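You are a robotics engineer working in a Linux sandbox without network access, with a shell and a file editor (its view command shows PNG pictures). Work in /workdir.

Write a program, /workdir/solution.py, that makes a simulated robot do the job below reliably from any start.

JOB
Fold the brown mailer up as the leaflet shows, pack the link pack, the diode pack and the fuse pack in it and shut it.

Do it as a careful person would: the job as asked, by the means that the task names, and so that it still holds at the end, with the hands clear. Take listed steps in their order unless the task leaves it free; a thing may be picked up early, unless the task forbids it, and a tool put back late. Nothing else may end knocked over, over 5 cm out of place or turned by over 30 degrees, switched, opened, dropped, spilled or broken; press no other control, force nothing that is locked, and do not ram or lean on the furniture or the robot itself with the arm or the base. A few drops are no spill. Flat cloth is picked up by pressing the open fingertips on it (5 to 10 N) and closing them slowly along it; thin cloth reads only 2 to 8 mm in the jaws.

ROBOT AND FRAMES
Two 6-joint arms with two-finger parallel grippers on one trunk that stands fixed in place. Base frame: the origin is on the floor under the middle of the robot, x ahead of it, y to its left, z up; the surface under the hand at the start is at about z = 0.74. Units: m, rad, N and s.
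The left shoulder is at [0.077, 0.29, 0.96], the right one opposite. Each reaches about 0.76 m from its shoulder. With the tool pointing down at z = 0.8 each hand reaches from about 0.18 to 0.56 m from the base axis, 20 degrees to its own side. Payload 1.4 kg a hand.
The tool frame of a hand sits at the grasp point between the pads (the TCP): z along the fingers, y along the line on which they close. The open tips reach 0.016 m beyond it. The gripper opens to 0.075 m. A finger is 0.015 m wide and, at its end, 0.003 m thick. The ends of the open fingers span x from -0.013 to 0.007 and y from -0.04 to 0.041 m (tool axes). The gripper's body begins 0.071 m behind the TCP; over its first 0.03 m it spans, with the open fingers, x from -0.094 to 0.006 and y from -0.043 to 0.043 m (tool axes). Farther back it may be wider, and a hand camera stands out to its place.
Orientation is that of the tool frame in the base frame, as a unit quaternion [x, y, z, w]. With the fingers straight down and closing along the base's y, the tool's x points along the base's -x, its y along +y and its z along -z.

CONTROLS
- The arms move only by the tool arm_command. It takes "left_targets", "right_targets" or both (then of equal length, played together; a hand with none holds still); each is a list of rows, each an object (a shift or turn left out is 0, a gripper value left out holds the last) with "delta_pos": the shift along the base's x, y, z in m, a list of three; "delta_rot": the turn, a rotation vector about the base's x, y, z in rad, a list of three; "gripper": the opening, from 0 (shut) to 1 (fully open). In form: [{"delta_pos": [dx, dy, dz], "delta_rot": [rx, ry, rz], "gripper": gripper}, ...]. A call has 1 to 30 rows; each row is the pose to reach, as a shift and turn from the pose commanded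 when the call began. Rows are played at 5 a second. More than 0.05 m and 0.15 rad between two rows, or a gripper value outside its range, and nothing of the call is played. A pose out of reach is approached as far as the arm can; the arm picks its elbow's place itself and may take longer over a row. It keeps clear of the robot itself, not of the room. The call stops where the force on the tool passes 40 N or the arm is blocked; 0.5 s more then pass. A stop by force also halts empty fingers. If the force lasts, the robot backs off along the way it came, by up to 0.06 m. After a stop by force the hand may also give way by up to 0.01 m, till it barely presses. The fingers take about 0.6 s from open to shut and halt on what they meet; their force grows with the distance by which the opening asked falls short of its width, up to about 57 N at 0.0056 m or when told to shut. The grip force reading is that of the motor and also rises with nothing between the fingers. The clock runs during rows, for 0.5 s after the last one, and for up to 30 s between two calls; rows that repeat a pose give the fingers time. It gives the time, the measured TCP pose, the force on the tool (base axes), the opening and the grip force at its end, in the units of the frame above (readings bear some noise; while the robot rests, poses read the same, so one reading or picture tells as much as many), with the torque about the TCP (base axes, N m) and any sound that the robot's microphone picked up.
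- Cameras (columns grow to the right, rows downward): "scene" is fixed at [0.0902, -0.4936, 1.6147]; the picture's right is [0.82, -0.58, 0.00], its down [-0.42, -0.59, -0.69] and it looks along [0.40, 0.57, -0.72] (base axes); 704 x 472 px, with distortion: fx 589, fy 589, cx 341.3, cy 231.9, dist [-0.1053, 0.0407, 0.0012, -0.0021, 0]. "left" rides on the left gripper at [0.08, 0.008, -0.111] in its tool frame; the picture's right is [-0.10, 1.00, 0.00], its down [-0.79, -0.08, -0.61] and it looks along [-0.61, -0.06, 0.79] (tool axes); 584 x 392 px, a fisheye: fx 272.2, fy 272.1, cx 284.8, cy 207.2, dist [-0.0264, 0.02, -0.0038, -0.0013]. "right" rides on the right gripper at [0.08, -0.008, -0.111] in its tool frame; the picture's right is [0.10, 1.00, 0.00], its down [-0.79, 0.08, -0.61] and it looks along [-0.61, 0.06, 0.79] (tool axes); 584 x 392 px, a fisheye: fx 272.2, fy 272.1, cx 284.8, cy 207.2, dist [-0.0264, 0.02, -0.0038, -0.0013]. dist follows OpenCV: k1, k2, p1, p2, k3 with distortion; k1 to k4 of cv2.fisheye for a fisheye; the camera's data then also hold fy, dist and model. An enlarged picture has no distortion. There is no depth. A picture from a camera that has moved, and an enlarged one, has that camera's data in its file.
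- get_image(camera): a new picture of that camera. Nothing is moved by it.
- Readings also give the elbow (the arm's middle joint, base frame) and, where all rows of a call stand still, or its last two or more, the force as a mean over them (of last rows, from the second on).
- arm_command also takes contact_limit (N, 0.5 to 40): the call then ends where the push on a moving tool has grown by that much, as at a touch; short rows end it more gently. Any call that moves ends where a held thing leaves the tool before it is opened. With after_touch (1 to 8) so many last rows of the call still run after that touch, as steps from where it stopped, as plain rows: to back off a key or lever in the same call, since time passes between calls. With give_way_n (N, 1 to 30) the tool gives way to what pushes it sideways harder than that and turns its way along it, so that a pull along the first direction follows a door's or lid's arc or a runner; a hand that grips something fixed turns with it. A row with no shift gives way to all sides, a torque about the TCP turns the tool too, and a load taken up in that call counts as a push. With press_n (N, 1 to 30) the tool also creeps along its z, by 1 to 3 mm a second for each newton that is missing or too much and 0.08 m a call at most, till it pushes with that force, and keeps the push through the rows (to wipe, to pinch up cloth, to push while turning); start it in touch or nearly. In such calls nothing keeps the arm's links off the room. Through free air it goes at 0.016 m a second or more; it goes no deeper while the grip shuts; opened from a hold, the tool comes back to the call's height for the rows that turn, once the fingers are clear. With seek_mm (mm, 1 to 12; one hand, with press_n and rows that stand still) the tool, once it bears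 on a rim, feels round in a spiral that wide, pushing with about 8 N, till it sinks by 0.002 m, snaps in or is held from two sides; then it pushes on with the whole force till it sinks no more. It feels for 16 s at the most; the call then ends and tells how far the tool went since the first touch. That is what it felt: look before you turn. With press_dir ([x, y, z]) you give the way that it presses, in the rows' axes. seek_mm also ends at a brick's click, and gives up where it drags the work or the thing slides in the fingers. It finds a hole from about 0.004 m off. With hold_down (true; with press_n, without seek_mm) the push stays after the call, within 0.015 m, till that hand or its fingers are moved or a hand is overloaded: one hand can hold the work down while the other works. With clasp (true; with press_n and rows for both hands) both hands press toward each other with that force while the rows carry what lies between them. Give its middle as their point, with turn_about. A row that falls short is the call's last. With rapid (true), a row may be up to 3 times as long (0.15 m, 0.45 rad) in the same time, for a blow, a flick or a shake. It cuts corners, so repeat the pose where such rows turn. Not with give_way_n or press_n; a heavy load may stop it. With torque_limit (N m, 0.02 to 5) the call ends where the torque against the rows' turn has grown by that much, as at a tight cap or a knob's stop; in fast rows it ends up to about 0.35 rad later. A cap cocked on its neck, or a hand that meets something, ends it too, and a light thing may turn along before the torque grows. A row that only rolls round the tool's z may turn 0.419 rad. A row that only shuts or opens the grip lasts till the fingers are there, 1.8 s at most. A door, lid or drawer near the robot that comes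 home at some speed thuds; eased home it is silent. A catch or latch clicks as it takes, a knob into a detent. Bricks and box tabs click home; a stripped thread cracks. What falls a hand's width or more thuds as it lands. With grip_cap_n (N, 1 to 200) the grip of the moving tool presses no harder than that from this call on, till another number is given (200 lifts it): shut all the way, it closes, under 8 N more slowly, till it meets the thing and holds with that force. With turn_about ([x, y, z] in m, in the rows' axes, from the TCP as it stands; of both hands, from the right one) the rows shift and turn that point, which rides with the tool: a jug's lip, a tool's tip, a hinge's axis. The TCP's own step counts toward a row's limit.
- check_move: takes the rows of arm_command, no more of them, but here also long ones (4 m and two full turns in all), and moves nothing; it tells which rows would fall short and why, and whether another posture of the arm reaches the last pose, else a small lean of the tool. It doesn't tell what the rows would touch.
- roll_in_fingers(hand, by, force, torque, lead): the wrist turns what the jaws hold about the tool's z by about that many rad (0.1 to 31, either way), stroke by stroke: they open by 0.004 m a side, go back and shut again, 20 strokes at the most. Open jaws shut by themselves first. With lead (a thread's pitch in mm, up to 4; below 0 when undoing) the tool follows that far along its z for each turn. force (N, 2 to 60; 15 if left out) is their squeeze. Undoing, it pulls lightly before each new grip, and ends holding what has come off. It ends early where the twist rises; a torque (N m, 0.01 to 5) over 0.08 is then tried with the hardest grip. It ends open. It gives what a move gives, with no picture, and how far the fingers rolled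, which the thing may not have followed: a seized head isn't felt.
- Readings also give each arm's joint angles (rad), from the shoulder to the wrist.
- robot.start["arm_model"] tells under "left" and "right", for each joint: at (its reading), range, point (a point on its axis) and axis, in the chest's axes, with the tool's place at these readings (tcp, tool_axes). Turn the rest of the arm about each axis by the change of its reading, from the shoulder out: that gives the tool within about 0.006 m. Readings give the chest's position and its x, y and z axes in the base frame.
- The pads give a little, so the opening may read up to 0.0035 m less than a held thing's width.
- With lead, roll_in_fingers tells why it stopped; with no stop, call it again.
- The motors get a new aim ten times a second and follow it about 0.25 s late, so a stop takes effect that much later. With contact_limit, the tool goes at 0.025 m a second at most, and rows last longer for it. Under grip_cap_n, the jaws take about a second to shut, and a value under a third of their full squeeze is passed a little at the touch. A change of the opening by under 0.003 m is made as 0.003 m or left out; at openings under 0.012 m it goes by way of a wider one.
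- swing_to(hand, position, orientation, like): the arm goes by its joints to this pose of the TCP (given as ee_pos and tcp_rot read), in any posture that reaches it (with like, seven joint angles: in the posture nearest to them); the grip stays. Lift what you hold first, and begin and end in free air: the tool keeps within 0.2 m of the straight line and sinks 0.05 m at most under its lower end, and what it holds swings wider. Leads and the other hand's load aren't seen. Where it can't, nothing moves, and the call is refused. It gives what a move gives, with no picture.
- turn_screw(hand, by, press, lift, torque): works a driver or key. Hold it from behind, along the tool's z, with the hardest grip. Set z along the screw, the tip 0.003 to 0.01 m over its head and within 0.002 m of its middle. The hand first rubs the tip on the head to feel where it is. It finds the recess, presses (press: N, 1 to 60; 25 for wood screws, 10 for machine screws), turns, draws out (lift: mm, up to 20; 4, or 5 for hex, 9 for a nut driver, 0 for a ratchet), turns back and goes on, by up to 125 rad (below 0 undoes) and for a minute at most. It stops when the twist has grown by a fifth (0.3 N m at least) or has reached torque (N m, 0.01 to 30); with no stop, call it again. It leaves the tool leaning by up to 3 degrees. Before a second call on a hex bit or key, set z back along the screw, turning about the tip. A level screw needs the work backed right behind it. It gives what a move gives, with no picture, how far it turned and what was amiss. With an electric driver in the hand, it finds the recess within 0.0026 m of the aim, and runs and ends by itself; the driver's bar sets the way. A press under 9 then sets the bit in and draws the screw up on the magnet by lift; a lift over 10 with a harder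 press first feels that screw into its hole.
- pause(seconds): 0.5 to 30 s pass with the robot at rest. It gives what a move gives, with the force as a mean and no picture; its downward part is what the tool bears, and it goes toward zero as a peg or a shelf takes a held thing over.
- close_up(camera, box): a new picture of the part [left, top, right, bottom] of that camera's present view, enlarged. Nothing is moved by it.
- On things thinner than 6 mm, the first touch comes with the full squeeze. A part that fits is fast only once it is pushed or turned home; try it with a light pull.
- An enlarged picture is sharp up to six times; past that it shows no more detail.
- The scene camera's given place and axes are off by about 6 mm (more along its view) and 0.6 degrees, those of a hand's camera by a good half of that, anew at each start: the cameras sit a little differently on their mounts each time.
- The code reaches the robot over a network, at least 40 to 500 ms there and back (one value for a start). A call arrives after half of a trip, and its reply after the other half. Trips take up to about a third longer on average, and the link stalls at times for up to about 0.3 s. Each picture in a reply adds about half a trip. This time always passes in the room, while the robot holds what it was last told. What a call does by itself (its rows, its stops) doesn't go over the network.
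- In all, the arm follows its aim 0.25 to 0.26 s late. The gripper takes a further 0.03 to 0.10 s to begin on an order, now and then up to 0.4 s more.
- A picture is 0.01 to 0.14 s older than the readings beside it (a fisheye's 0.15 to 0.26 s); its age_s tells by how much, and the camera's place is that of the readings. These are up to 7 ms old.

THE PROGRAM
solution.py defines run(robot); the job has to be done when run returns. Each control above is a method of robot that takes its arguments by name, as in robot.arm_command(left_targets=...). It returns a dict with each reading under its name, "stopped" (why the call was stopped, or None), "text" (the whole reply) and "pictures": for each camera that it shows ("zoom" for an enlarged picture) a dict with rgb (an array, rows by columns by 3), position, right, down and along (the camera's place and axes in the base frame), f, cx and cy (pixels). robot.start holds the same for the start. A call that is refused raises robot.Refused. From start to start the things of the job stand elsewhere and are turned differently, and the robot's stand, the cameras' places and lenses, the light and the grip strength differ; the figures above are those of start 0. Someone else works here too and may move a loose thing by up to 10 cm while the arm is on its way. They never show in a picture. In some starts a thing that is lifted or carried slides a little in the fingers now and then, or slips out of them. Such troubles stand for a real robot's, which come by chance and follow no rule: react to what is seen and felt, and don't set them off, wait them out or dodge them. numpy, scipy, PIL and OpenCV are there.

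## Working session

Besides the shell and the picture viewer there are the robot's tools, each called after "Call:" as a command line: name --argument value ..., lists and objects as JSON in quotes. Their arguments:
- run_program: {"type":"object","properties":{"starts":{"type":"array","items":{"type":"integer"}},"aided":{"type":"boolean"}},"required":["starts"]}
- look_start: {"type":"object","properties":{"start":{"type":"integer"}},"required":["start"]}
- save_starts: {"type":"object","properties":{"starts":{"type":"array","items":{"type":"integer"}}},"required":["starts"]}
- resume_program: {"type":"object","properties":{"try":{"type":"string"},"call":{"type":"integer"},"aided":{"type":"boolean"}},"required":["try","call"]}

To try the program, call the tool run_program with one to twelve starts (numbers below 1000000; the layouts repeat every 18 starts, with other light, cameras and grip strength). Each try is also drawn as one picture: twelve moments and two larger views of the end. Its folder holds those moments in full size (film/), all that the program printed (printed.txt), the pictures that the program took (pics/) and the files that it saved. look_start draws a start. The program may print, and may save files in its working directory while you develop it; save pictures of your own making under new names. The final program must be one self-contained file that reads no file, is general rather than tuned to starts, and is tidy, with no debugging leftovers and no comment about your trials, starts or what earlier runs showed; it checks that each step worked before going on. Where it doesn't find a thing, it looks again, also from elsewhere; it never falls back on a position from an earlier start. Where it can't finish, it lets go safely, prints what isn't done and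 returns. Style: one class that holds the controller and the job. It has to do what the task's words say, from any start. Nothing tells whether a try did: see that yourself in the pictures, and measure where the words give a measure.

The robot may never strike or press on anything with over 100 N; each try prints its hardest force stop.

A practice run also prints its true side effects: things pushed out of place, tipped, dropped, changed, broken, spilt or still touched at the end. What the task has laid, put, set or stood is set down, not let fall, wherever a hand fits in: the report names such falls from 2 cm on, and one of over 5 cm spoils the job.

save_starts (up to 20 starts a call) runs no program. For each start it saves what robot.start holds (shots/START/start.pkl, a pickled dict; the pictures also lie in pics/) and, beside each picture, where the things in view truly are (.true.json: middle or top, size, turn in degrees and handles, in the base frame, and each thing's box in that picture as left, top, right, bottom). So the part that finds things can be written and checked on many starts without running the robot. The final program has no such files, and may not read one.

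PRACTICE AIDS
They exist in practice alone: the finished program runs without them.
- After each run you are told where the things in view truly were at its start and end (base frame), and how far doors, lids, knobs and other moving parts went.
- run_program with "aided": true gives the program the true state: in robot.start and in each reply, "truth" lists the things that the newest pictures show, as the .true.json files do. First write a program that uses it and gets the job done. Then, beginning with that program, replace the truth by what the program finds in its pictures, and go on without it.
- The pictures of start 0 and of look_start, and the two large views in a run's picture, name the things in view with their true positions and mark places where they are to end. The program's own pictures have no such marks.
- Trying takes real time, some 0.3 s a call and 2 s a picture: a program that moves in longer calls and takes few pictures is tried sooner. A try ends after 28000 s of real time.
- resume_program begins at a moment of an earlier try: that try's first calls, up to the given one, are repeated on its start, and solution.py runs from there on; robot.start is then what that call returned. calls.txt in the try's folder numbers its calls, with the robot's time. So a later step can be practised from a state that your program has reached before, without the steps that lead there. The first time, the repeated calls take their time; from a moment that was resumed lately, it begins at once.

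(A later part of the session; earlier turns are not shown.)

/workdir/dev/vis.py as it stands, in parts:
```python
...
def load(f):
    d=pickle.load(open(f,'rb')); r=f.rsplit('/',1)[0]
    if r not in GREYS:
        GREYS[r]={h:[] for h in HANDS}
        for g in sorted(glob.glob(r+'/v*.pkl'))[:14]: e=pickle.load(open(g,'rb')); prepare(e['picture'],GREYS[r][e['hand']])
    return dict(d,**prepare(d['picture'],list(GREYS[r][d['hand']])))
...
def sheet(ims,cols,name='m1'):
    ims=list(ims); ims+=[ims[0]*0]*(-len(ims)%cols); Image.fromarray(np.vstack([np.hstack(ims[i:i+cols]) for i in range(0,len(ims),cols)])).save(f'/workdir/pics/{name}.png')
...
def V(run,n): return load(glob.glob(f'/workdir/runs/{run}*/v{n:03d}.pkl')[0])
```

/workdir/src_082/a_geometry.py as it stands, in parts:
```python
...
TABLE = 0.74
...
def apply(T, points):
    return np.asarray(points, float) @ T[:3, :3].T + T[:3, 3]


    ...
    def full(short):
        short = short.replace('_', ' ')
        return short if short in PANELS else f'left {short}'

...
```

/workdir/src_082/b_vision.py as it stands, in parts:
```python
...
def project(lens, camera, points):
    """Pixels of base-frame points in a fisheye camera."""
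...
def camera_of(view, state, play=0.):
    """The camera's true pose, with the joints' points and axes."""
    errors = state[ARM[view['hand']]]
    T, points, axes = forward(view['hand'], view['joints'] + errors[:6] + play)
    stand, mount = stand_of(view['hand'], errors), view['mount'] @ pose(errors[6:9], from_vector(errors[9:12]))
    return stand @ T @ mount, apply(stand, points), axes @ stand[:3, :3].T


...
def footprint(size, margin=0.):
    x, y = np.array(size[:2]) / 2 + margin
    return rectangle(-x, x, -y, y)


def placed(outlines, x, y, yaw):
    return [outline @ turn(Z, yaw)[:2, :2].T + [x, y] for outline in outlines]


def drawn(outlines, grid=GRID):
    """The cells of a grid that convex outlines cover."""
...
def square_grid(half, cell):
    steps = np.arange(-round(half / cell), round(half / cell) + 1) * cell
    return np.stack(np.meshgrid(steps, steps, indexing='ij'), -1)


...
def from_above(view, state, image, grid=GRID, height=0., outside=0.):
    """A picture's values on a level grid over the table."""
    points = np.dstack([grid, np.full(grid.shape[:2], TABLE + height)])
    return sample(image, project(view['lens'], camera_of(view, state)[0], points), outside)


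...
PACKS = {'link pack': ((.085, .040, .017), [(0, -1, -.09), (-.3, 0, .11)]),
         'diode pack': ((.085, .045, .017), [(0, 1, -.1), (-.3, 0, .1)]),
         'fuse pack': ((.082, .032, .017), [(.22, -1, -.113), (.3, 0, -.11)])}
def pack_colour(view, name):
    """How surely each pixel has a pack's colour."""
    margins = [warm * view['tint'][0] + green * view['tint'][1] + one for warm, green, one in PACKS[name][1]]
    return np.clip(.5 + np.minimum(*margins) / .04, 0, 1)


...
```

```bash
cd /workdir; sleep 120; cat /tmp/pa.log /tmp/pb.log | tail -30 | awk '{printf "%s ", $2}'; cat > /tmp/an.py <<'E'
import pickle,numpy as np
R=pickle.load(open('/tmp/pa.pkl','rb'))+pickle.load(open('/tmp/pb.pkl','rb'))
print(len(R))
def show(r,k): print(r['run'],r['n'],r['hand'][0],r['name'][:4],r['step'][:6],f"gap{1000*r['gap']:.0f} s{k['s']:.2f} side{int(k['side'])} in{k['inside']:.2f} hid{k['hid']:.2f} col{k['col']:.2f} coarse{k['coarse']:.2f} steep{k['steep']:.2f} d{k['dist']:.2f} err{1000*k['err']:.0f} yaw{k['eyaw']:.0f} at({k['x']:.2f},{k['y']:.2f}) box({r['place'][0]:.2f},{r['place'][1]:.2f})")
best=[(r,max(r['c'],key=lambda k:k['s']-.08*k['side'])) for r in R]
acc=[(r,k) for r,k in best if k['s']-.08*k['side']>.5]
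print('accepted',len(acc)); good=[(r,k) for r,k in acc if k['err']<.015]; print('good',len(good))
for key in ('s','inside','hid','col','coarse','steep','dist'): print(key,np.round(np.percentile([k[key] for r,k in good],[0,2,10,50,90,98,100]),2))
for r,k in acc:
    if k['err']>=.015: show(r,k)
E
python3 /tmp/an.py
```

```text
45 64 95 150 177 183 204 231 253 292 32 52 77 104 122 151 178 200 227 254 294 586
accepted 393
good 329
s [0.52 0.6  0.69 0.86 0.94 0.97 0.99]
inside [0.62 0.67 0.77 0.9  0.97 0.99 1.  ]
hid [0.   0.   0.   0.   0.   0.18 0.37]
col [0.29 0.31 0.49 0.54 0.6  0.67 0.79]
coarse [0.01 0.25 0.34 0.44 0.5  0.54 0.62]
steep [0.27 0.3  0.37 0.74 0.92 0.93 0.97]
dist [0.18 0.19 0.19 0.22 0.53 0.66 0.68]
082_start121 15 r fuse make r gap0 s0.65 side0 in0.77 hid0.00 col0.67 coarse0.08 steep0.29 d0.52 err21 yaw-34 at(0.64,0.27) box(0.40,0.04)
082_start121 64 l fuse pack t gap0 s0.62 side0 in0.91 hid0.06 col0.49 coarse0.33 steep0.61 d0.27 err99 yaw11 at(0.72,0.27) box(0.39,0.06)
082_start121 70 l fuse pack t gap0 s0.65 side1 in0.27 hid0.00 col0.23 coarse0.29 steep0.69 d0.35 err449 yaw-64 at(0.34,-0.07) box(0.39,0.05)
082_start121 75 l fuse pack t gap0 s0.54 side0 in0.29 hid0.00 col0.22 coarse0.27 steep0.70 d0.35 err446 yaw-64 at(0.35,-0.06) box(0.40,0.05)
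082_start121 80 l fuse pack t gap0 s0.51 side0 in0.78 hid0.00 col0.46 coarse0.38 steep0.69 d0.36 err392 yaw-7 at(0.43,-0.06) box(0.40,0.05)
082_start121 87 l fuse pack t gap7 s0.77 side0 in0.80 hid0.00 col0.22 coarse0.27 steep0.59 d0.38 err39 yaw1 at(0.43,0.08) box(0.40,0.06)
082_start108 45 l link pack t gap0 s0.68 side1 in0.68 hid0.00 col0.44 coarse0.33 steep0.34 d0.65 err26 yaw8 at(0.48,-0.23) box(0.39,0.06)
082_start108 52 r diod pack t gap74 s0.73 side0 in0.90 hid0.00 col0.39 coarse0.50 steep0.87 d0.28 err18 yaw-87 at(0.38,0.07) box(0.39,0.07)
082_start108 53 r diod pack t gap13 s0.72 side0 in0.87 hid0.00 col0.32 coarse0.33 steep0.57 d0.39 err16 yaw-72 at(0.41,0.08) box(0.39,0.07)
082_start114 15 r fuse make r gap0 s0.72 side0 in0.73 hid0.00 col0.44 coarse0.04 steep0.29 d0.64 err28 yaw8 at(0.54,0.42) box(0.44,0.15)
082_start114 57 r diod pack t gap30 s0.88 side0 in0.92 hid0.00 col0.39 coarse0.33 steep0.56 d0.39 err20 yaw-84 at(0.41,0.10) box(0.39,0.09)
082_start115 59 l link pack t gap0 s0.55 side0 in0.83 hid0.00 col0.46 coarse0.30 steep0.34 d0.64 err17 yaw13 at(0.50,-0.19) box(0.40,0.09)
082_start115 63 r link pack t gap11 s0.53 side0 in0.55 hid0.00 col0.22 coarse0.26 steep0.58 d0.38 err37 yaw6 at(0.43,0.07) box(0.39,0.09)
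082_start115 67 r diod pack t gap11 s0.87 side0 in0.89 hid0.00 col0.35 coarse0.34 steep0.55 d0.40 err19 yaw-85 at(0.41,0.10) box(0.39,0.09)
082_start116 16 r fuse make r gap0 s0.76 side0 in0.75 hid0.00 col0.47 coarse0.32 steep0.32 d0.59 err21 yaw5 at(0.49,0.22) box(0.27,0.02)
082_start116 51 r link pack t gap10 s0.55 side0 in0.50 hid0.00 col0.09 coarse0.11 steep0.60 d0.37 err27 yaw-52 at(0.42,0.01) box(0.40,0.05)
082_start118 16 r fuse make r gap0 s0.63 side1 in0.63 hid0.00 col0.45 coarse0.07 steep0.30 d0.62 err56 yaw7 at(0.47,0.28) box(0.43,0.05)
082_start119 49 r link pack t gap11 s0.53 side0 in0.55 hid0.00 col0.22 coarse0.27 steep0.58 d0.38 err41 yaw7 at(0.42,0.02) box(0.39,0.05)
082_start119 53 r diod pack t gap15 s0.80 side0 in0.89 hid0.00 col0.29 coarse0.32 steep0.55 d0.40 err17 yaw-83 at(0.41,0.06) box(0.39,0.05)
082_start119 59 l fuse pack t gap6 s0.53 side0 in0.68 hid0.00 col0.25 coarse0.19 steep0.48 d0.47 err149 yaw22 at(0.42,-0.05) box(0.39,0.04)
/081_start81 53 r link pack t gap14 s0.69 side0 in0.63 hid0.00 col0.26 coarse0.31 steep0.60 d0.36 err24 yaw-4 at(0.42,0.02) box(0.39,0.05)
/081_start81 63 l fuse pack t gap19 s0.63 side0 in0.93 hid0.00 col0.53 coarse0.39 steep0.46 d0.47 err166 yaw-2 at(0.41,-0.06) box(0.39,0.04)
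/081_start82 16 r fuse make r gap0 s0.60 side1 in0.61 hid0.00 col0.45 coarse0.05 steep0.30 d0.62 err58 yaw10 at(0.47,0.27) box(0.43,0.05)
/081_start82 65 r link pack t gap14 s0.63 side0 in0.59 hid0.00 col0.24 coarse0.29 steep0.58 d0.37 err30 yaw2 at(0.43,0.03) box(0.40,0.06)
/081_start82 69 r diod pack t gap15 s0.76 side0 in0.88 hid0.00 col0.34 coarse0.35 steep0.56 d0.39 err17 yaw-70 at(0.41,0.06) box(0.40,0.06)
/081_start82 76 l fuse pack t gap15 s0.59 side0 in0.84 hid0.00 col0.46 coarse0.30 steep0.45 d0.48 err184 yaw79 at(0.40,-0.08) box(0.40,0.05)
/081_start84 42 l link pack t gap0 s0.57 side0 in0.88 hid0.00 col0.41 coarse0.14 steep0.33 d0.66 err50 yaw-53 at(0.51,-0.23) box(0.39,0.06)
/081_start84 43 r link pack t gap75 s0.58 side0 in0.77 hid0.04 col0.46 coarse0.44 steep0.70 d0.19 err16 yaw28 at(0.47,-0.24) box(0.39,0.06)
/081_start84 45 r link pack t gap75 s0.62 side0 in0.82 hid0.00 col0.66 coarse0.57 steep0.74 d0.18 err19 yaw1 at(0.47,-0.25) box(0.39,0.06)
/081_start84 47 r link pack t gap75 s0.59 side0 in0.81 hid0.02 col0.59 coarse0.48 steep0.73 d0.19 err20 yaw1 at(0.46,-0.25) box(0.39,0.06)
/081_start84 48 r link pack t gap25 s0.62 side0 in0.95 hid0.02 col0.69 coarse0.52 steep0.70 d0.23 err19 yaw0 at(0.49,-0.26) box(0.39,0.06)
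/081_start84 50 r link pack t gap75 s0.73 side0 in0.95 hid0.05 col0.65 coarse0.51 steep0.71 d0.19 err18 yaw3 at(0.49,-0.26) box(0.39,0.06)
/081_start84 61 r diod pack t gap74 s0.74 side0 in0.80 hid0.00 col0.30 coarse0.47 steep0.86 d0.27 err18 yaw89 at(0.38,0.07) box(0.39,0.06)
/081_start84 68 l fuse pack t gap26 s0.51 side0 in0.65 hid0.00 col0.23 coarse0.27 steep0.49 d0.45 err141 yaw-3 at(0.42,-0.02) box(0.39,0.06)
082_start120 16 r fuse make r gap0 s0.82 side0 in0.82 hid0.00 col0.48 coarse0.25 steep0.31 d0.68 err18 yaw2 at(0.54,0.31) box(0.38,0.10)
082_start120 17 r fuse make r gap0 s0.77 side0 in0.77 hid0.00 col0.48 coarse0.33 steep0.39 d0.51 err40 yaw8 at(0.54,0.29) box(0.38,0.10)
082_start120 55 r diod pack t gap29 s0.76 side0 in0.91 hid0.00 col0.37 coarse0.36 steep0.57 d0.39 err15 yaw-76 at(0.40,0.06) box(0.39,0.06)
082_start122 40 l link pack t gap0 s0.70 side0 in0.92 hid0.00 col0.50 coarse0.27 steep0.32 d0.68 err43 yaw-82 at(0.54,-0.25) box(0.39,0.06)
082_start123 46 r link pack t gap16 s0.56 side0 in0.56 hid0.00 col0.09 coarse0.10 steep0.60 d0.36 err30 yaw-4 at(0.41,0.06) box(0.38,0.09)
082_start123 54 l fuse pack t gap15 s0.56 side0 in0.88 hid0.00 col0.49 coarse0.38 steep0.47 d0.47 err158 yaw-1 at(0.41,-0.02) box(0.38,0.08)
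082_start124 52 r link pack t gap15 s0.62 side0 in0.61 hid0.00 col0.25 coarse0.31 steep0.60 d0.37 err29 yaw-4 at(0.42,0.02) box(0.39,0.06)
082_start124 60 l fuse pack t gap15 s0.57 side0 in0.67 hid0.00 col0.13 coarse0.15 steep0.58 d0.37 err36 yaw2 at(0.42,0.08) box(0.39,0.05)
082_start125 55 r link pack t gap14 s0.52 side0 in0.49 hid0.00 col0.09 coarse0.11 steep0.60 d0.37 err28 yaw-49 at(0.42,0.02) box(0.39,0.06)
082_start125 62 r diod pack t gap11 s0.77 side0 in0.88 hid0.00 col0.28 coarse0.31 steep0.56 d0.40 err19 yaw-79 at(0.42,0.07) box(0.39,0.06)
/081_start73 47 l link pack t gap0 s0.70 side0 in0.85 hid0.00 col0.48 coarse0.14 steep0.30 d0.74 err19 yaw-21 at(0.56,-0.31) box(0.40,0.04)
/081_start73 53 r link pack t gap15 s0.61 side0 in0.62 hid0.00 col0.25 coarse0.30 steep0.58 d0.38 err34 yaw-1 at(0.44,0.02) box(0.40,0.05)
/081_start73 57 r diod pack t gap10 s0.83 side0 in0.86 hid0.00 col0.30 coarse0.30 steep0.56 d0.40 err19 yaw-83 at(0.42,0.06) box(0.40,0.05)
/081_start73 63 l fuse pack t gap20 s0.52 side0 in0.68 hid0.00 col0.37 coarse0.29 steep0.46 d0.47 err163 yaw19 at(0.40,-0.06) box(0.40,0.04)
/081_start74 63 r link pack t gap30 s0.66 side0 in0.57 hid0.00 col0.23 coarse0.28 steep0.59 d0.37 err30 yaw0 at(0.42,0.06) box(0.39,0.09)
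/081_start74 67 r diod pack t gap24 s0.83 side0 in0.89 hid0.00 col0.28 coarse0.30 steep0.56 d0.39 err18 yaw-82 at(0.41,0.10) box(0.39,0.09)
/081_start74 73 l fuse pack t gap27 s0.51 side0 in0.82 hid0.00 col0.38 coarse0.29 steep0.46 d0.46 err157 yaw-4 at(0.42,-0.02) box(0.40,0.08)
/081_start75 58 r diod pack t gap27 s0.78 side0 in0.90 hid0.00 col0.31 coarse0.32 steep0.56 d0.39 err16 yaw-78 at(0.41,0.06) box(0.39,0.05)
/081_start75 62 l fuse pack t gap30 s0.66 side0 in0.68 hid0.00 col0.16 coarse0.22 steep0.58 d0.37 err34 yaw-3 at(0.42,0.08) box(0.39,0.05)
/081_start76 55 r link pack t gap14 s0.58 side0 in0.52 hid0.00 col0.20 coarse0.24 steep0.59 d0.36 err28 yaw-44 at(0.41,0.02) box(0.39,0.06)
/081_start76 58 r diod pack t gap75 s0.75 side0 in0.86 hid0.00 col0.38 coarse0.51 steep0.86 d0.27 err17 yaw-86 at(0.37,0.06) box(0.39,0.06)
/081_start76 65 l fuse pack t gap6 s0.53 side0 in0.66 hid0.00 col0.28 coarse0.31 steep0.48 d0.46 err151 yaw23 at(0.42,-0.04) box(0.39,0.05)
/081_start77 15 r fuse make r gap0 s0.52 side0 in0.74 hid0.10 col0.57 coarse0.10 steep0.30 d0.59 err32 yaw-3 at(0.55,0.34) box(0.34,0.16)
/081_start77 17 r fuse make r gap0 s0.57 side0 in0.67 hid0.00 col0.53 coarse0.11 steep0.29 d0.66 err30 yaw0 at(0.55,0.34) box(0.34,0.16)
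/081_start77 55 r link pack t gap11 s0.56 side0 in0.55 hid0.00 col0.10 coarse0.11 steep0.60 d0.36 err23 yaw-46 at(0.42,0.05) box(0.40,0.09)
/081_start78 18 r fuse make r gap0 s0.66 side0 in0.87 hid0.03 col0.18 coarse0.11 steep0.42 d0.30 err829 yaw80 at(0.75,-0.36) box(0.43,0.15)
/081_start78 55 l link pack t gap0 s0.56 side0 in0.84 hid0.00 col0.43 coarse0.24 steep0.34 d0.65 err18 yaw3 at(0.49,-0.20) box(0.39,0.08)
/081_start78 67 r diod pack t gap0 s0.69 side0 in0.91 hid0.00 col0.37 coarse0.42 steep0.76 d0.24 err15 yaw-15 at(0.44,0.12) box(0.39,0.08)
/081_start78 68 l diod pack t gap0 s0.61 side0 in0.62 hid0.00 col0.22 coarse0.23 steep0.44 d0.50 err37 yaw75 at(0.53,0.01) box(0.39,0.08)
/081_start78 76 r fuse pack t gap0 s0.72 side0 in0.78 hid0.00 col0.33 coarse0.31 steep0.51 d0.44 err20 yaw-6 at(0.42,0.15) box(0.40,0.08)
```

```bash
cd /workdir; cat > /tmp/sh.py <<'E'
exec(open('/workdir/dev/vis.py').read())
R=pickle.load(open('/tmp/pa.pkl','rb'))+pickle.load(open('/tmp/pb.pkl','rb'))
ims=[]
for run,n in (('082_start121',64),('082_start121',70),('081_start78',18),('081_start81',63)):
    r=[r for r in R if r['run'].endswith(run) and r['n']==n and r['name']=='fuse pack'][0]
    v=V(run,n); im=np.clip(v['picture']['rgb']*1.3,0,255).astype(np.uint8); cam=camera_of(v,v['state'])[0]
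    col=pack_colour(v,'fuse pack'); im2=im.copy(); im2[col>.5]=(255,0,255)
    for k in r['c'][::2]:
        o=placed([footprint(PACKS['fuse pack'][0])],k['x'],k['y'],k['yaw'])[0]
        cv2.polylines(im2,[project(v['lens'],cam,np.c_[o,np.full(4,TABLE+.008)]).astype(np.int32)],True,(0,255,0),1)
        print(run,n,{a:round(float(b),2) for a,b in k.items()})
    ims+=[im,im2]
sheet(ims,2)
E
python3 /tmp/sh.py
```

```text
082_start121 64 {'s': 0.55, 'x': 0.69, 'y': 0.29, 'yaw': -36.0, 'side': 0.0, 'inside': 0.84, 'hid': 0.05, 'col': 0.68, 'coarse': 0.6, 'steep': 0.68, 'dist': 0.25, 'err': 0.07, 'eyaw': 5.0}
082_start121 64 {'s': 0.62, 'x': 0.72, 'y': 0.27, 'yaw': -30.0, 'side': 0.0, 'inside': 0.91, 'hid': 0.06, 'col': 0.49, 'coarse': 0.33, 'steep': 0.61, 'dist': 0.27, 'err': 0.1, 'eyaw': 11.0}
082_start121 64 {'s': 0.36, 'x': 0.66, 'y': 0.31, 'yaw': -42.0, 'side': 0.0, 'inside': 0.56, 'hid': 0.04, 'col': 0.49, 'coarse': 0.15, 'steep': 0.73, 'dist': 0.23, 'err': 0.05, 'eyaw': -1.0}
082_start121 70 {'s': 0.49, 'x': 0.43, 'y': -0.06, 'yaw': -51.0, 'side': 0.0, 'inside': 0.75, 'hid': 0.0, 'col': 0.45, 'coarse': 0.38, 'steep': 0.69, 'dist': 0.36, 'err': 0.39, 'eyaw': -10.0}
082_start121 70 {'s': 0.49, 'x': 0.34, 'y': -0.07, 'yaw': 78.0, 'side': 0.0, 'inside': 0.3, 'hid': 0.0, 'col': 0.25, 'coarse': 0.29, 'steep': 0.69, 'dist': 0.36, 'err': 0.45, 'eyaw': -61.0}
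082_start121 70 {'s': 0.44, 'x': 0.35, 'y': -0.04, 'yaw': 78.0, 'side': 0.0, 'inside': 0.28, 'hid': 0.0, 'col': 0.23, 'coarse': 0.11, 'steep': 0.72, 'dist': 0.34, 'err': 0.43, 'eyaw': -61.0}
081_start78 18 {'s': 0.66, 'x': 0.75, 'y': -0.36, 'yaw': -36.0, 'side': 0.0, 'inside': 0.87, 'hid': 0.03, 'col': 0.18, 'coarse': 0.11, 'steep': 0.42, 'dist': 0.3, 'err': 0.83, 'eyaw': 80.0}
081_start78 18 {'s': 0.46, 'x': 0.74, 'y': -0.35, 'yaw': -36.0, 'side': 0.0, 'inside': 0.76, 'hid': 0.07, 'col': 0.16, 'coarse': 0.03, 'steep': 0.44, 'dist': 0.29, 'err': 0.82, 'eyaw': 80.0}
081_start78 18 {'s': 0.27, 'x': 0.79, 'y': -0.39, 'yaw': -36.0, 'side': 0.0, 'inside': 0.58, 'hid': 0.0, 'col': 0.15, 'coarse': 0.03, 'steep': 0.37, 'dist': 0.35, 'err': 0.86, 'eyaw': 80.0}
081_start81 63 {'s': 0.63, 'x': 0.41, 'y': -0.06, 'yaw': 3.0, 'side': 0.0, 'inside': 0.93, 'hid': 0.0, 'col': 0.53, 'coarse': 0.39, 'steep': 0.46, 'dist': 0.47, 'err': 0.17, 'eyaw': -2.0}
081_start81 63 {'s': 0.31, 'x': 0.5, 'y': -0.16, 'yaw': -69.0, 'side': 0.0, 'inside': 0.42, 'hid': 0.0, 'col': 0.22, 'coarse': 0.14, 'steep': 0.37, 'dist': 0.59, 'err': 0.29, 'eyaw': -74.0}
081_start81 63 {'s': 0.26, 'x': 0.41, 'y': -0.1, 'yaw': -48.0, 'side': 0.0, 'inside': 0.71, 'hid': 0.0, 'col': 0.48, 'coarse': 0.12, 'steep': 0.43, 'dist': 0.5, 'err': 0.2, 'eyaw': -53.0}
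```

View /workdir/pics/m1.png

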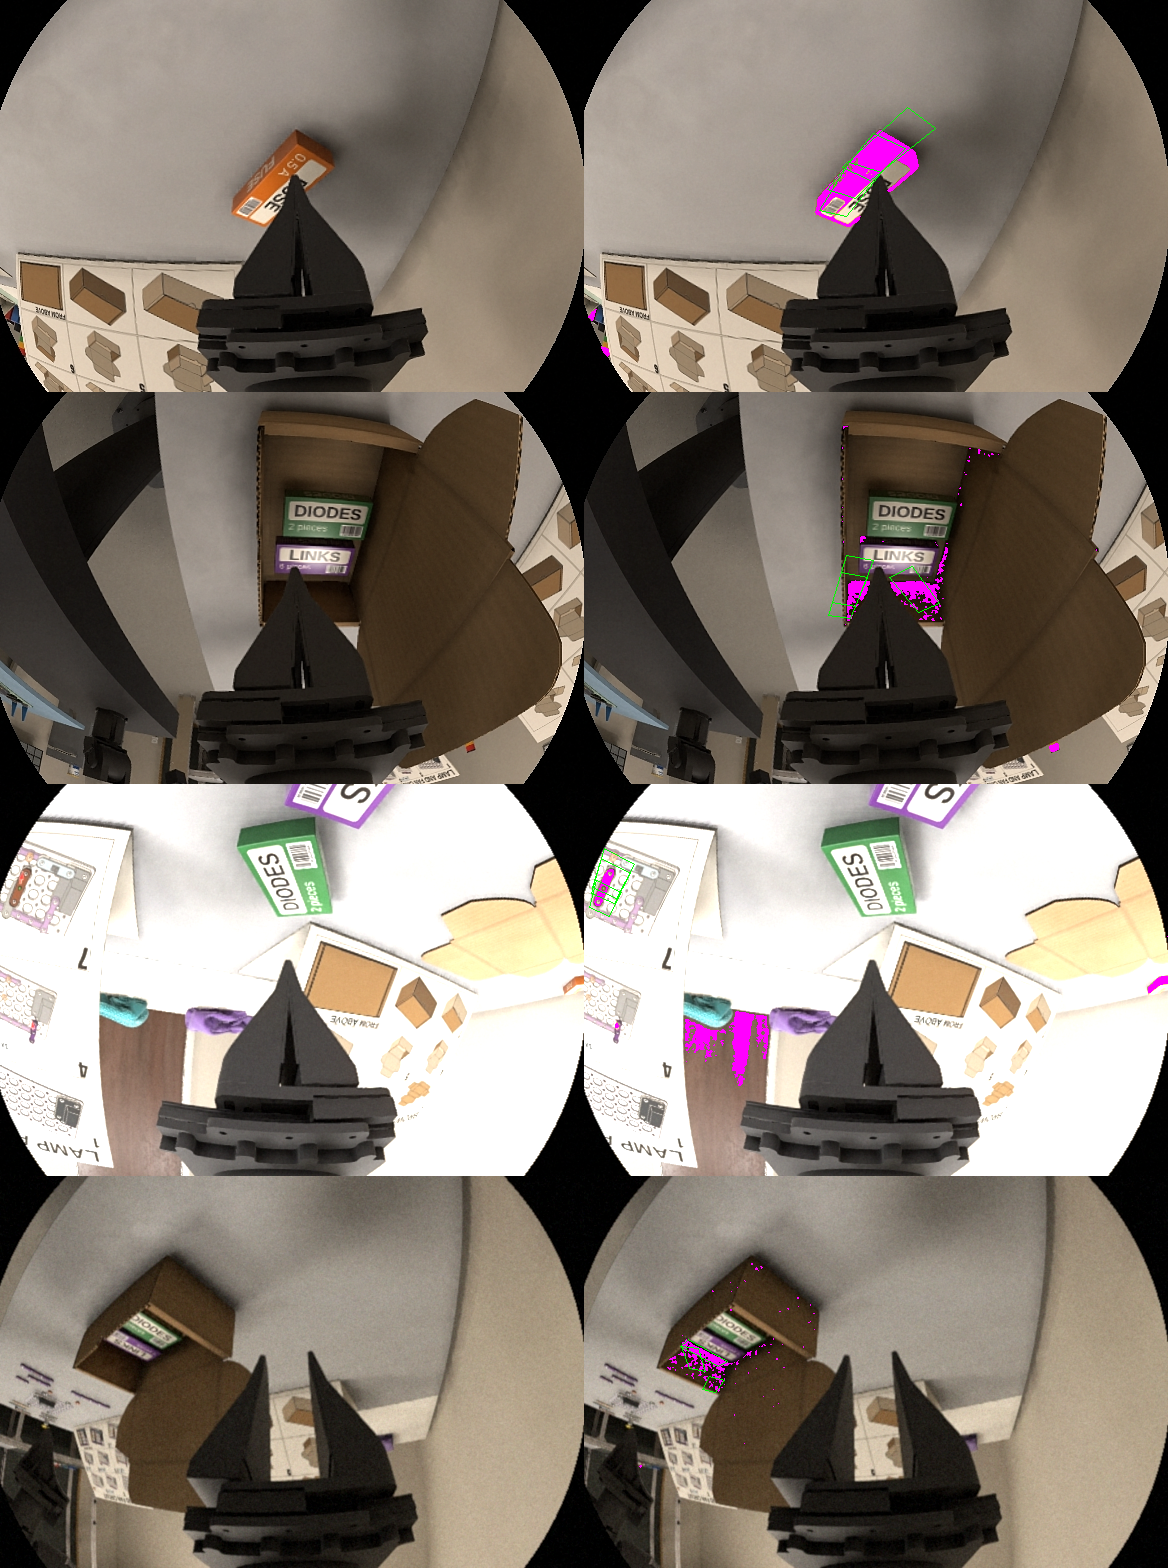

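```bash
cd /workdir; sed -n 300,318p runs/082_start121/log.txt | sed -e 's/ l[a-z]*=.*//' | cut -c1-220; cat > /tmp/br.py <<'E'
exec(open('/workdir/dev/vis.py').read())
R=pickle.load(open('/tmp/pa.pkl','rb'))+pickle.load(open('/tmp/pb.pkl','rb'))
v=V('082_start121',64); print({k:v['picture'][k] for k in v['picture'] if k not in('rgb',)})
for r in R:
    if r['name']!='fuse pack' or r['hand']!='left': continue
    k=max(r['c'],key=lambda k:k['s']-.08*k['side'])
    if k['s']<.45 or abs(k['x']-r['place'][0])>.07 or abs(k['y']-r['place'][1])>.16: continue
    v=V(r['run'].strip('/'),r['n']); g=square_grid(.06,.0015)+(k['x'],k['y']); sh=drawn(placed([footprint(PACKS['fuse pack'][0])],k['x'],k['y'],k['yaw']),g)>0
    col=from_above(v,v['state'],pack_colour(v,'fuse pack'),g,.008); L=from_above(v,v['state'],v['light'],g,.008)/np.percentile(v['light'],75); m=sh&(col>.5)
    print(r['run'],r['n'],'TRUE ' if k['err']<.045 else 'false',f"d{k['dist']:.2f}",np.round(np.percentile(L[m],[10,50,90]),2),round(np.percentile(v['light'],75)))
E
python3 /tmp/br.py
```

```text
  pack fuse pack [  0.681   0.377 -39.   ] true (array([0.683, 0.37 , 0.748]), -41.0, 0, '(295,309,8)')
  309 t662 drag L(678,382,16)e(-3,5,-1)g0.0f[-4,-1,7] box(2,-3)-0 front=89 back=91
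  310 t666 drag L(620,303,18)e(4,6,1)g0.0f[8,2,2] [fuse(635,296,748)-40,0] box(2,-3)-0 front=89
  311 t667 drag L(615,301,19)e(5,5,2)g0.0f[8,1,2] [fuse(630,295,748)-40,0] box(2,-3)-0 front=89
  312 t668 drag L(614,303,18)e(5,5,1)g0.0f[8,0,1] box(2,-3)-0 front=89
  313 t670 drag L(616,308,76)e(2,5,-3)g0.0f[-1,0,-3] box(2,-3)-0 front=89
  315 t674 rest L(-50,211,139)e(-0,1,-1)g0.0f[5,0,0] box(2,-3)-0
  pack fuse pack [  0.615   0.299 -39.   ] true (array([0.621, 0.294, 0.748]), -40.0, 0, '(231,234,8)')
  slide fuse pack [  0.615   0.299 -39.   ] left [ 0.    -0.008]
  316 t677 hover L(608,303,81)e(-7,5,-6)g0.0f[5,0,-1] box(2,-3)-0 front=89
  pack fuse pack [  0.627   0.299 -39.   ] true (array([0.621, 0.294, 0.748]), -40.0, 0, '(231,234,8)')
  318 t680 drag L(625,306,16)e(-2,8,-1)g0.0f[2,-1,7] box(2,-3)-0 front=89
  319 t682 drag L(624,302,15)e(-3,11,-2)g0.0f[-11,3,7] box(2,-3)-0 front=89
  320 t683 drag L(627,294,16)e(-1,7,-1)g0.0f[-12,1,6] [fuse(631,287,748)-41,0] box(2,-3)-0 front=89
  321 t684 drag L(627,297,17)e(2,6,-0)g0.0f[11,1,3] box(2,-3)-0
  322 t686 drag L(628,301,70)e(1,4,-7)g0.0f[-11,0,-1] box(2,-3)-0
  TEXT 324 stopped in row 12 (left hand): the arm was blocked; the commanded pose is now the measured ['stopped in row 12 (left hand): the arm was blocked; the commanded pose is now the measured one']
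  324 t690 rest L(-41,212,152)e(0,0,0)g0.0f[3,0,2] box(2,-3)-0
  RECOVER stopped in row 12 (left hand): the arm was blocked; the commanded pose is now the measured one
{'position': array([0.5168, 0.3137, 0.9066]), 'right': array([0.1054, 0.9942, 0.0234]), 'down': array([ 0.4775, -0.0713,  0.8757]), 'along': array([ 0.8722, -0.081 , -0.4823]), 'f': 272.2, 'cx': 284.8, 'cy': 207.2, 'fy': 272.1, 'dist': array([-0.0264,  0.02  , -0.0038, -0.0013]), 'model': 'fisheye', 'age_s': 0.193}
082_start121 70 false d0.35 [0.17 0.22 0.29] 90
082_start121 75 false d0.35 [0.12 0.21 0.29] 99
082_start121 78 false d0.44 [0.09 0.16 0.23] 120
082_start121 80 false d0.36 [0.17 0.21 0.32] 88
082_start121 86 TRUE  d0.27 [0.54 0.9  1.05] 99
082_start121 87 TRUE  d0.38 [0.15 0.81 1.25] 138
082_start108 56 TRUE  d0.25 [0.69 1.02 1.25] 117
082_start108 57 false d0.47 [0.11 0.15 0.2 ] 170
082_start114 60 TRUE  d0.26 [0.75 1.11 1.23] 126
082_start114 61 false d0.45 [0.13 0.21 0.23] 180
082_start115 70 TRUE  d0.25 [0.83 1.39 1.68] 100
082_start115 71 TRUE  d0.37 [0.23 0.56 0.95] 170
082_start116 60 TRUE  d0.26 [0.48 0.83 0.95] 100
082_start119 58 TRUE  d0.26 [0.71 1.09 1.33] 120
082_start119 59 false d0.47 [0.11 0.15 0.21] 152
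/081_start81 62 TRUE  d0.26 [0.63 1.03 1.12] 82
/081_start81 63 false d0.47 [0.13 0.17 0.22] 127
/081_start82 75 TRUE  d0.26 [0.62 0.96 1.12] 70
/081_start82 76 false d0.48 [0.1  0.19 0.24] 100
/081_start84 67 TRUE  d0.25 [0.72 1.05 1.14] 105
/081_start84 68 false d0.45 [0.09 0.11 0.14] 148
/081_start85 64 TRUE  d0.25 [0.58 1.13 1.35] 94
/081_start89 68 TRUE  d0.26 [0.67 1.04 1.14] 77
/081_start89 69 false d0.48 [0.13 0.2  0.27] 106
082_start120 60 TRUE  d0.25 [0.68 1.01 1.11] 103
082_start120 61 false d0.46 [0.11 0.17 0.22] 146
082_start122 58 TRUE  d0.25 [0.79 1.01 1.32] 92
082_start122 59 false d0.46 [0.08 0.17 0.24] 153
082_start123 53 TRUE  d0.26 [0.66 0.93 1.  ] 89
082_start123 54 false d0.47 [0.11 0.15 0.21] 117
082_start124 59 TRUE  d0.25 [0.51 0.9  1.01] 88
082_start124 60 TRUE  d0.37 [0.21 0.49 0.95] 113
082_start125 67 TRUE  d0.25 [0.64 0.93 1.06] 79
/081_start73 62 TRUE  d0.26 [0.59 0.83 0.91] 87
/081_start73 63 false d0.47 [0.13 0.16 0.21] 110
/081_start74 72 TRUE  d0.25 [0.71 1.19 1.27] 95
/081_start74 73 false d0.46 [0.11 0.16 0.21] 141
/081_start75 61 TRUE  d0.26 [0.64 1.05 1.14] 88
/081_start75 62 TRUE  d0.37 [0.2  0.73 1.12] 124
/081_start76 64 TRUE  d0.26 [0.5  0.98 1.12] 100
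/081_start76 65 false d0.46 [0.09 0.14 0.18] 146
/081_start77 64 TRUE  d0.25 [0.61 0.95 1.03] 90
/081_start77 65 false d0.47 [0.1  0.16 0.21] 129
/081_start78 74 TRUE  d0.26 [0.7  1.   1.15] 144
/081_start79 60 TRUE  d0.26 [0.73 1.14 1.37] 86
/081_start79 61 false d0.47 [0.11 0.14 0.2 ] 124
```

```bash
cd /workdir; cat > /tmp/c.py <<'E'
exec(open('/workdir/dev/vis.py').read())
ims=[]
for n in (61,62,63,64):
    v=V('082_start121',n); c=camera_of(v,v['state'])[0]; p=v['picture']
    t=v['truth']['fuse pack']
    print(n,v['call'],p['age_s'],p['position'],p['along'],c[:3,3],c[:3,2],v['joints'],v['arms']['left'],t['centre'],t.get('box'))
    im=p['rgb'].copy(); u=project(v['lens'],c,apply(v['G'],t['centre'])); cv2.circle(im,tuple(u.astype(int).tolist()),4,(0,255,0),-1); ims.append(im)
sheet(ims,2)
E
python3 /tmp/c.py; sed -n 320,326p runs/082_start121/calls.txt | cut -c1-200
```

```text
61 308 0.215 [0.5468 0.3813 0.8782] [ 0.9822  0.0216 -0.1868] [0.5341 0.3643 0.8755] [ 0.961   0.0776 -0.2653] [-0.1472  1.0727  0.8782  0.4922  1.5254 -0.0425] [-0.1404  1.0656  0.8748  0.558   1.5693  0.0005] [0.691, 0.372, 0.748] None
62 314 0.195 [0.4796 0.3023 0.87  ] [ 0.983   0.0347 -0.1802] [0.467  0.2873 0.867 ] [ 0.9633  0.0922 -0.2522] [-0.0063  0.7493  1.5107  0.1751  1.6217  0.079 ] [0.0006 0.7405 1.5113 0.2242 1.6651 0.1215] [0.629, 0.295, 0.748] None
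63 317 0.204 [0.501  0.3185 0.9164] [ 0.8701 -0.0999 -0.4826] [0.4892 0.3036 0.9192] [ 0.8328 -0.0435 -0.5519] [-0.0195  1.0889  0.7439  0.9271  1.529  -0.0405] [-0.0124  1.0791  0.7454  1.0051  1.5733  0.0026] [0.629, 0.295, 0.748] None
64 323 0.193 [0.5168 0.3137 0.9066] [ 0.8722 -0.081  -0.4823] [0.5054 0.2985 0.909 ] [ 0.8341 -0.0247 -0.5511] [-0.012   1.2534  0.4614  1.0438  1.5442 -0.019 ] [-0.0051  1.2416  0.4714  1.0983  1.5883  0.0236] [0.631, 0.287, 0.748] None
320 682.7 s arm_command
321 683.6 s arm_command
322 685.5 s arm_command
323 685.7 s get_image
324 690.3 s arm_command
325 693.7 s arm_command
326 697.1 s arm_command
```

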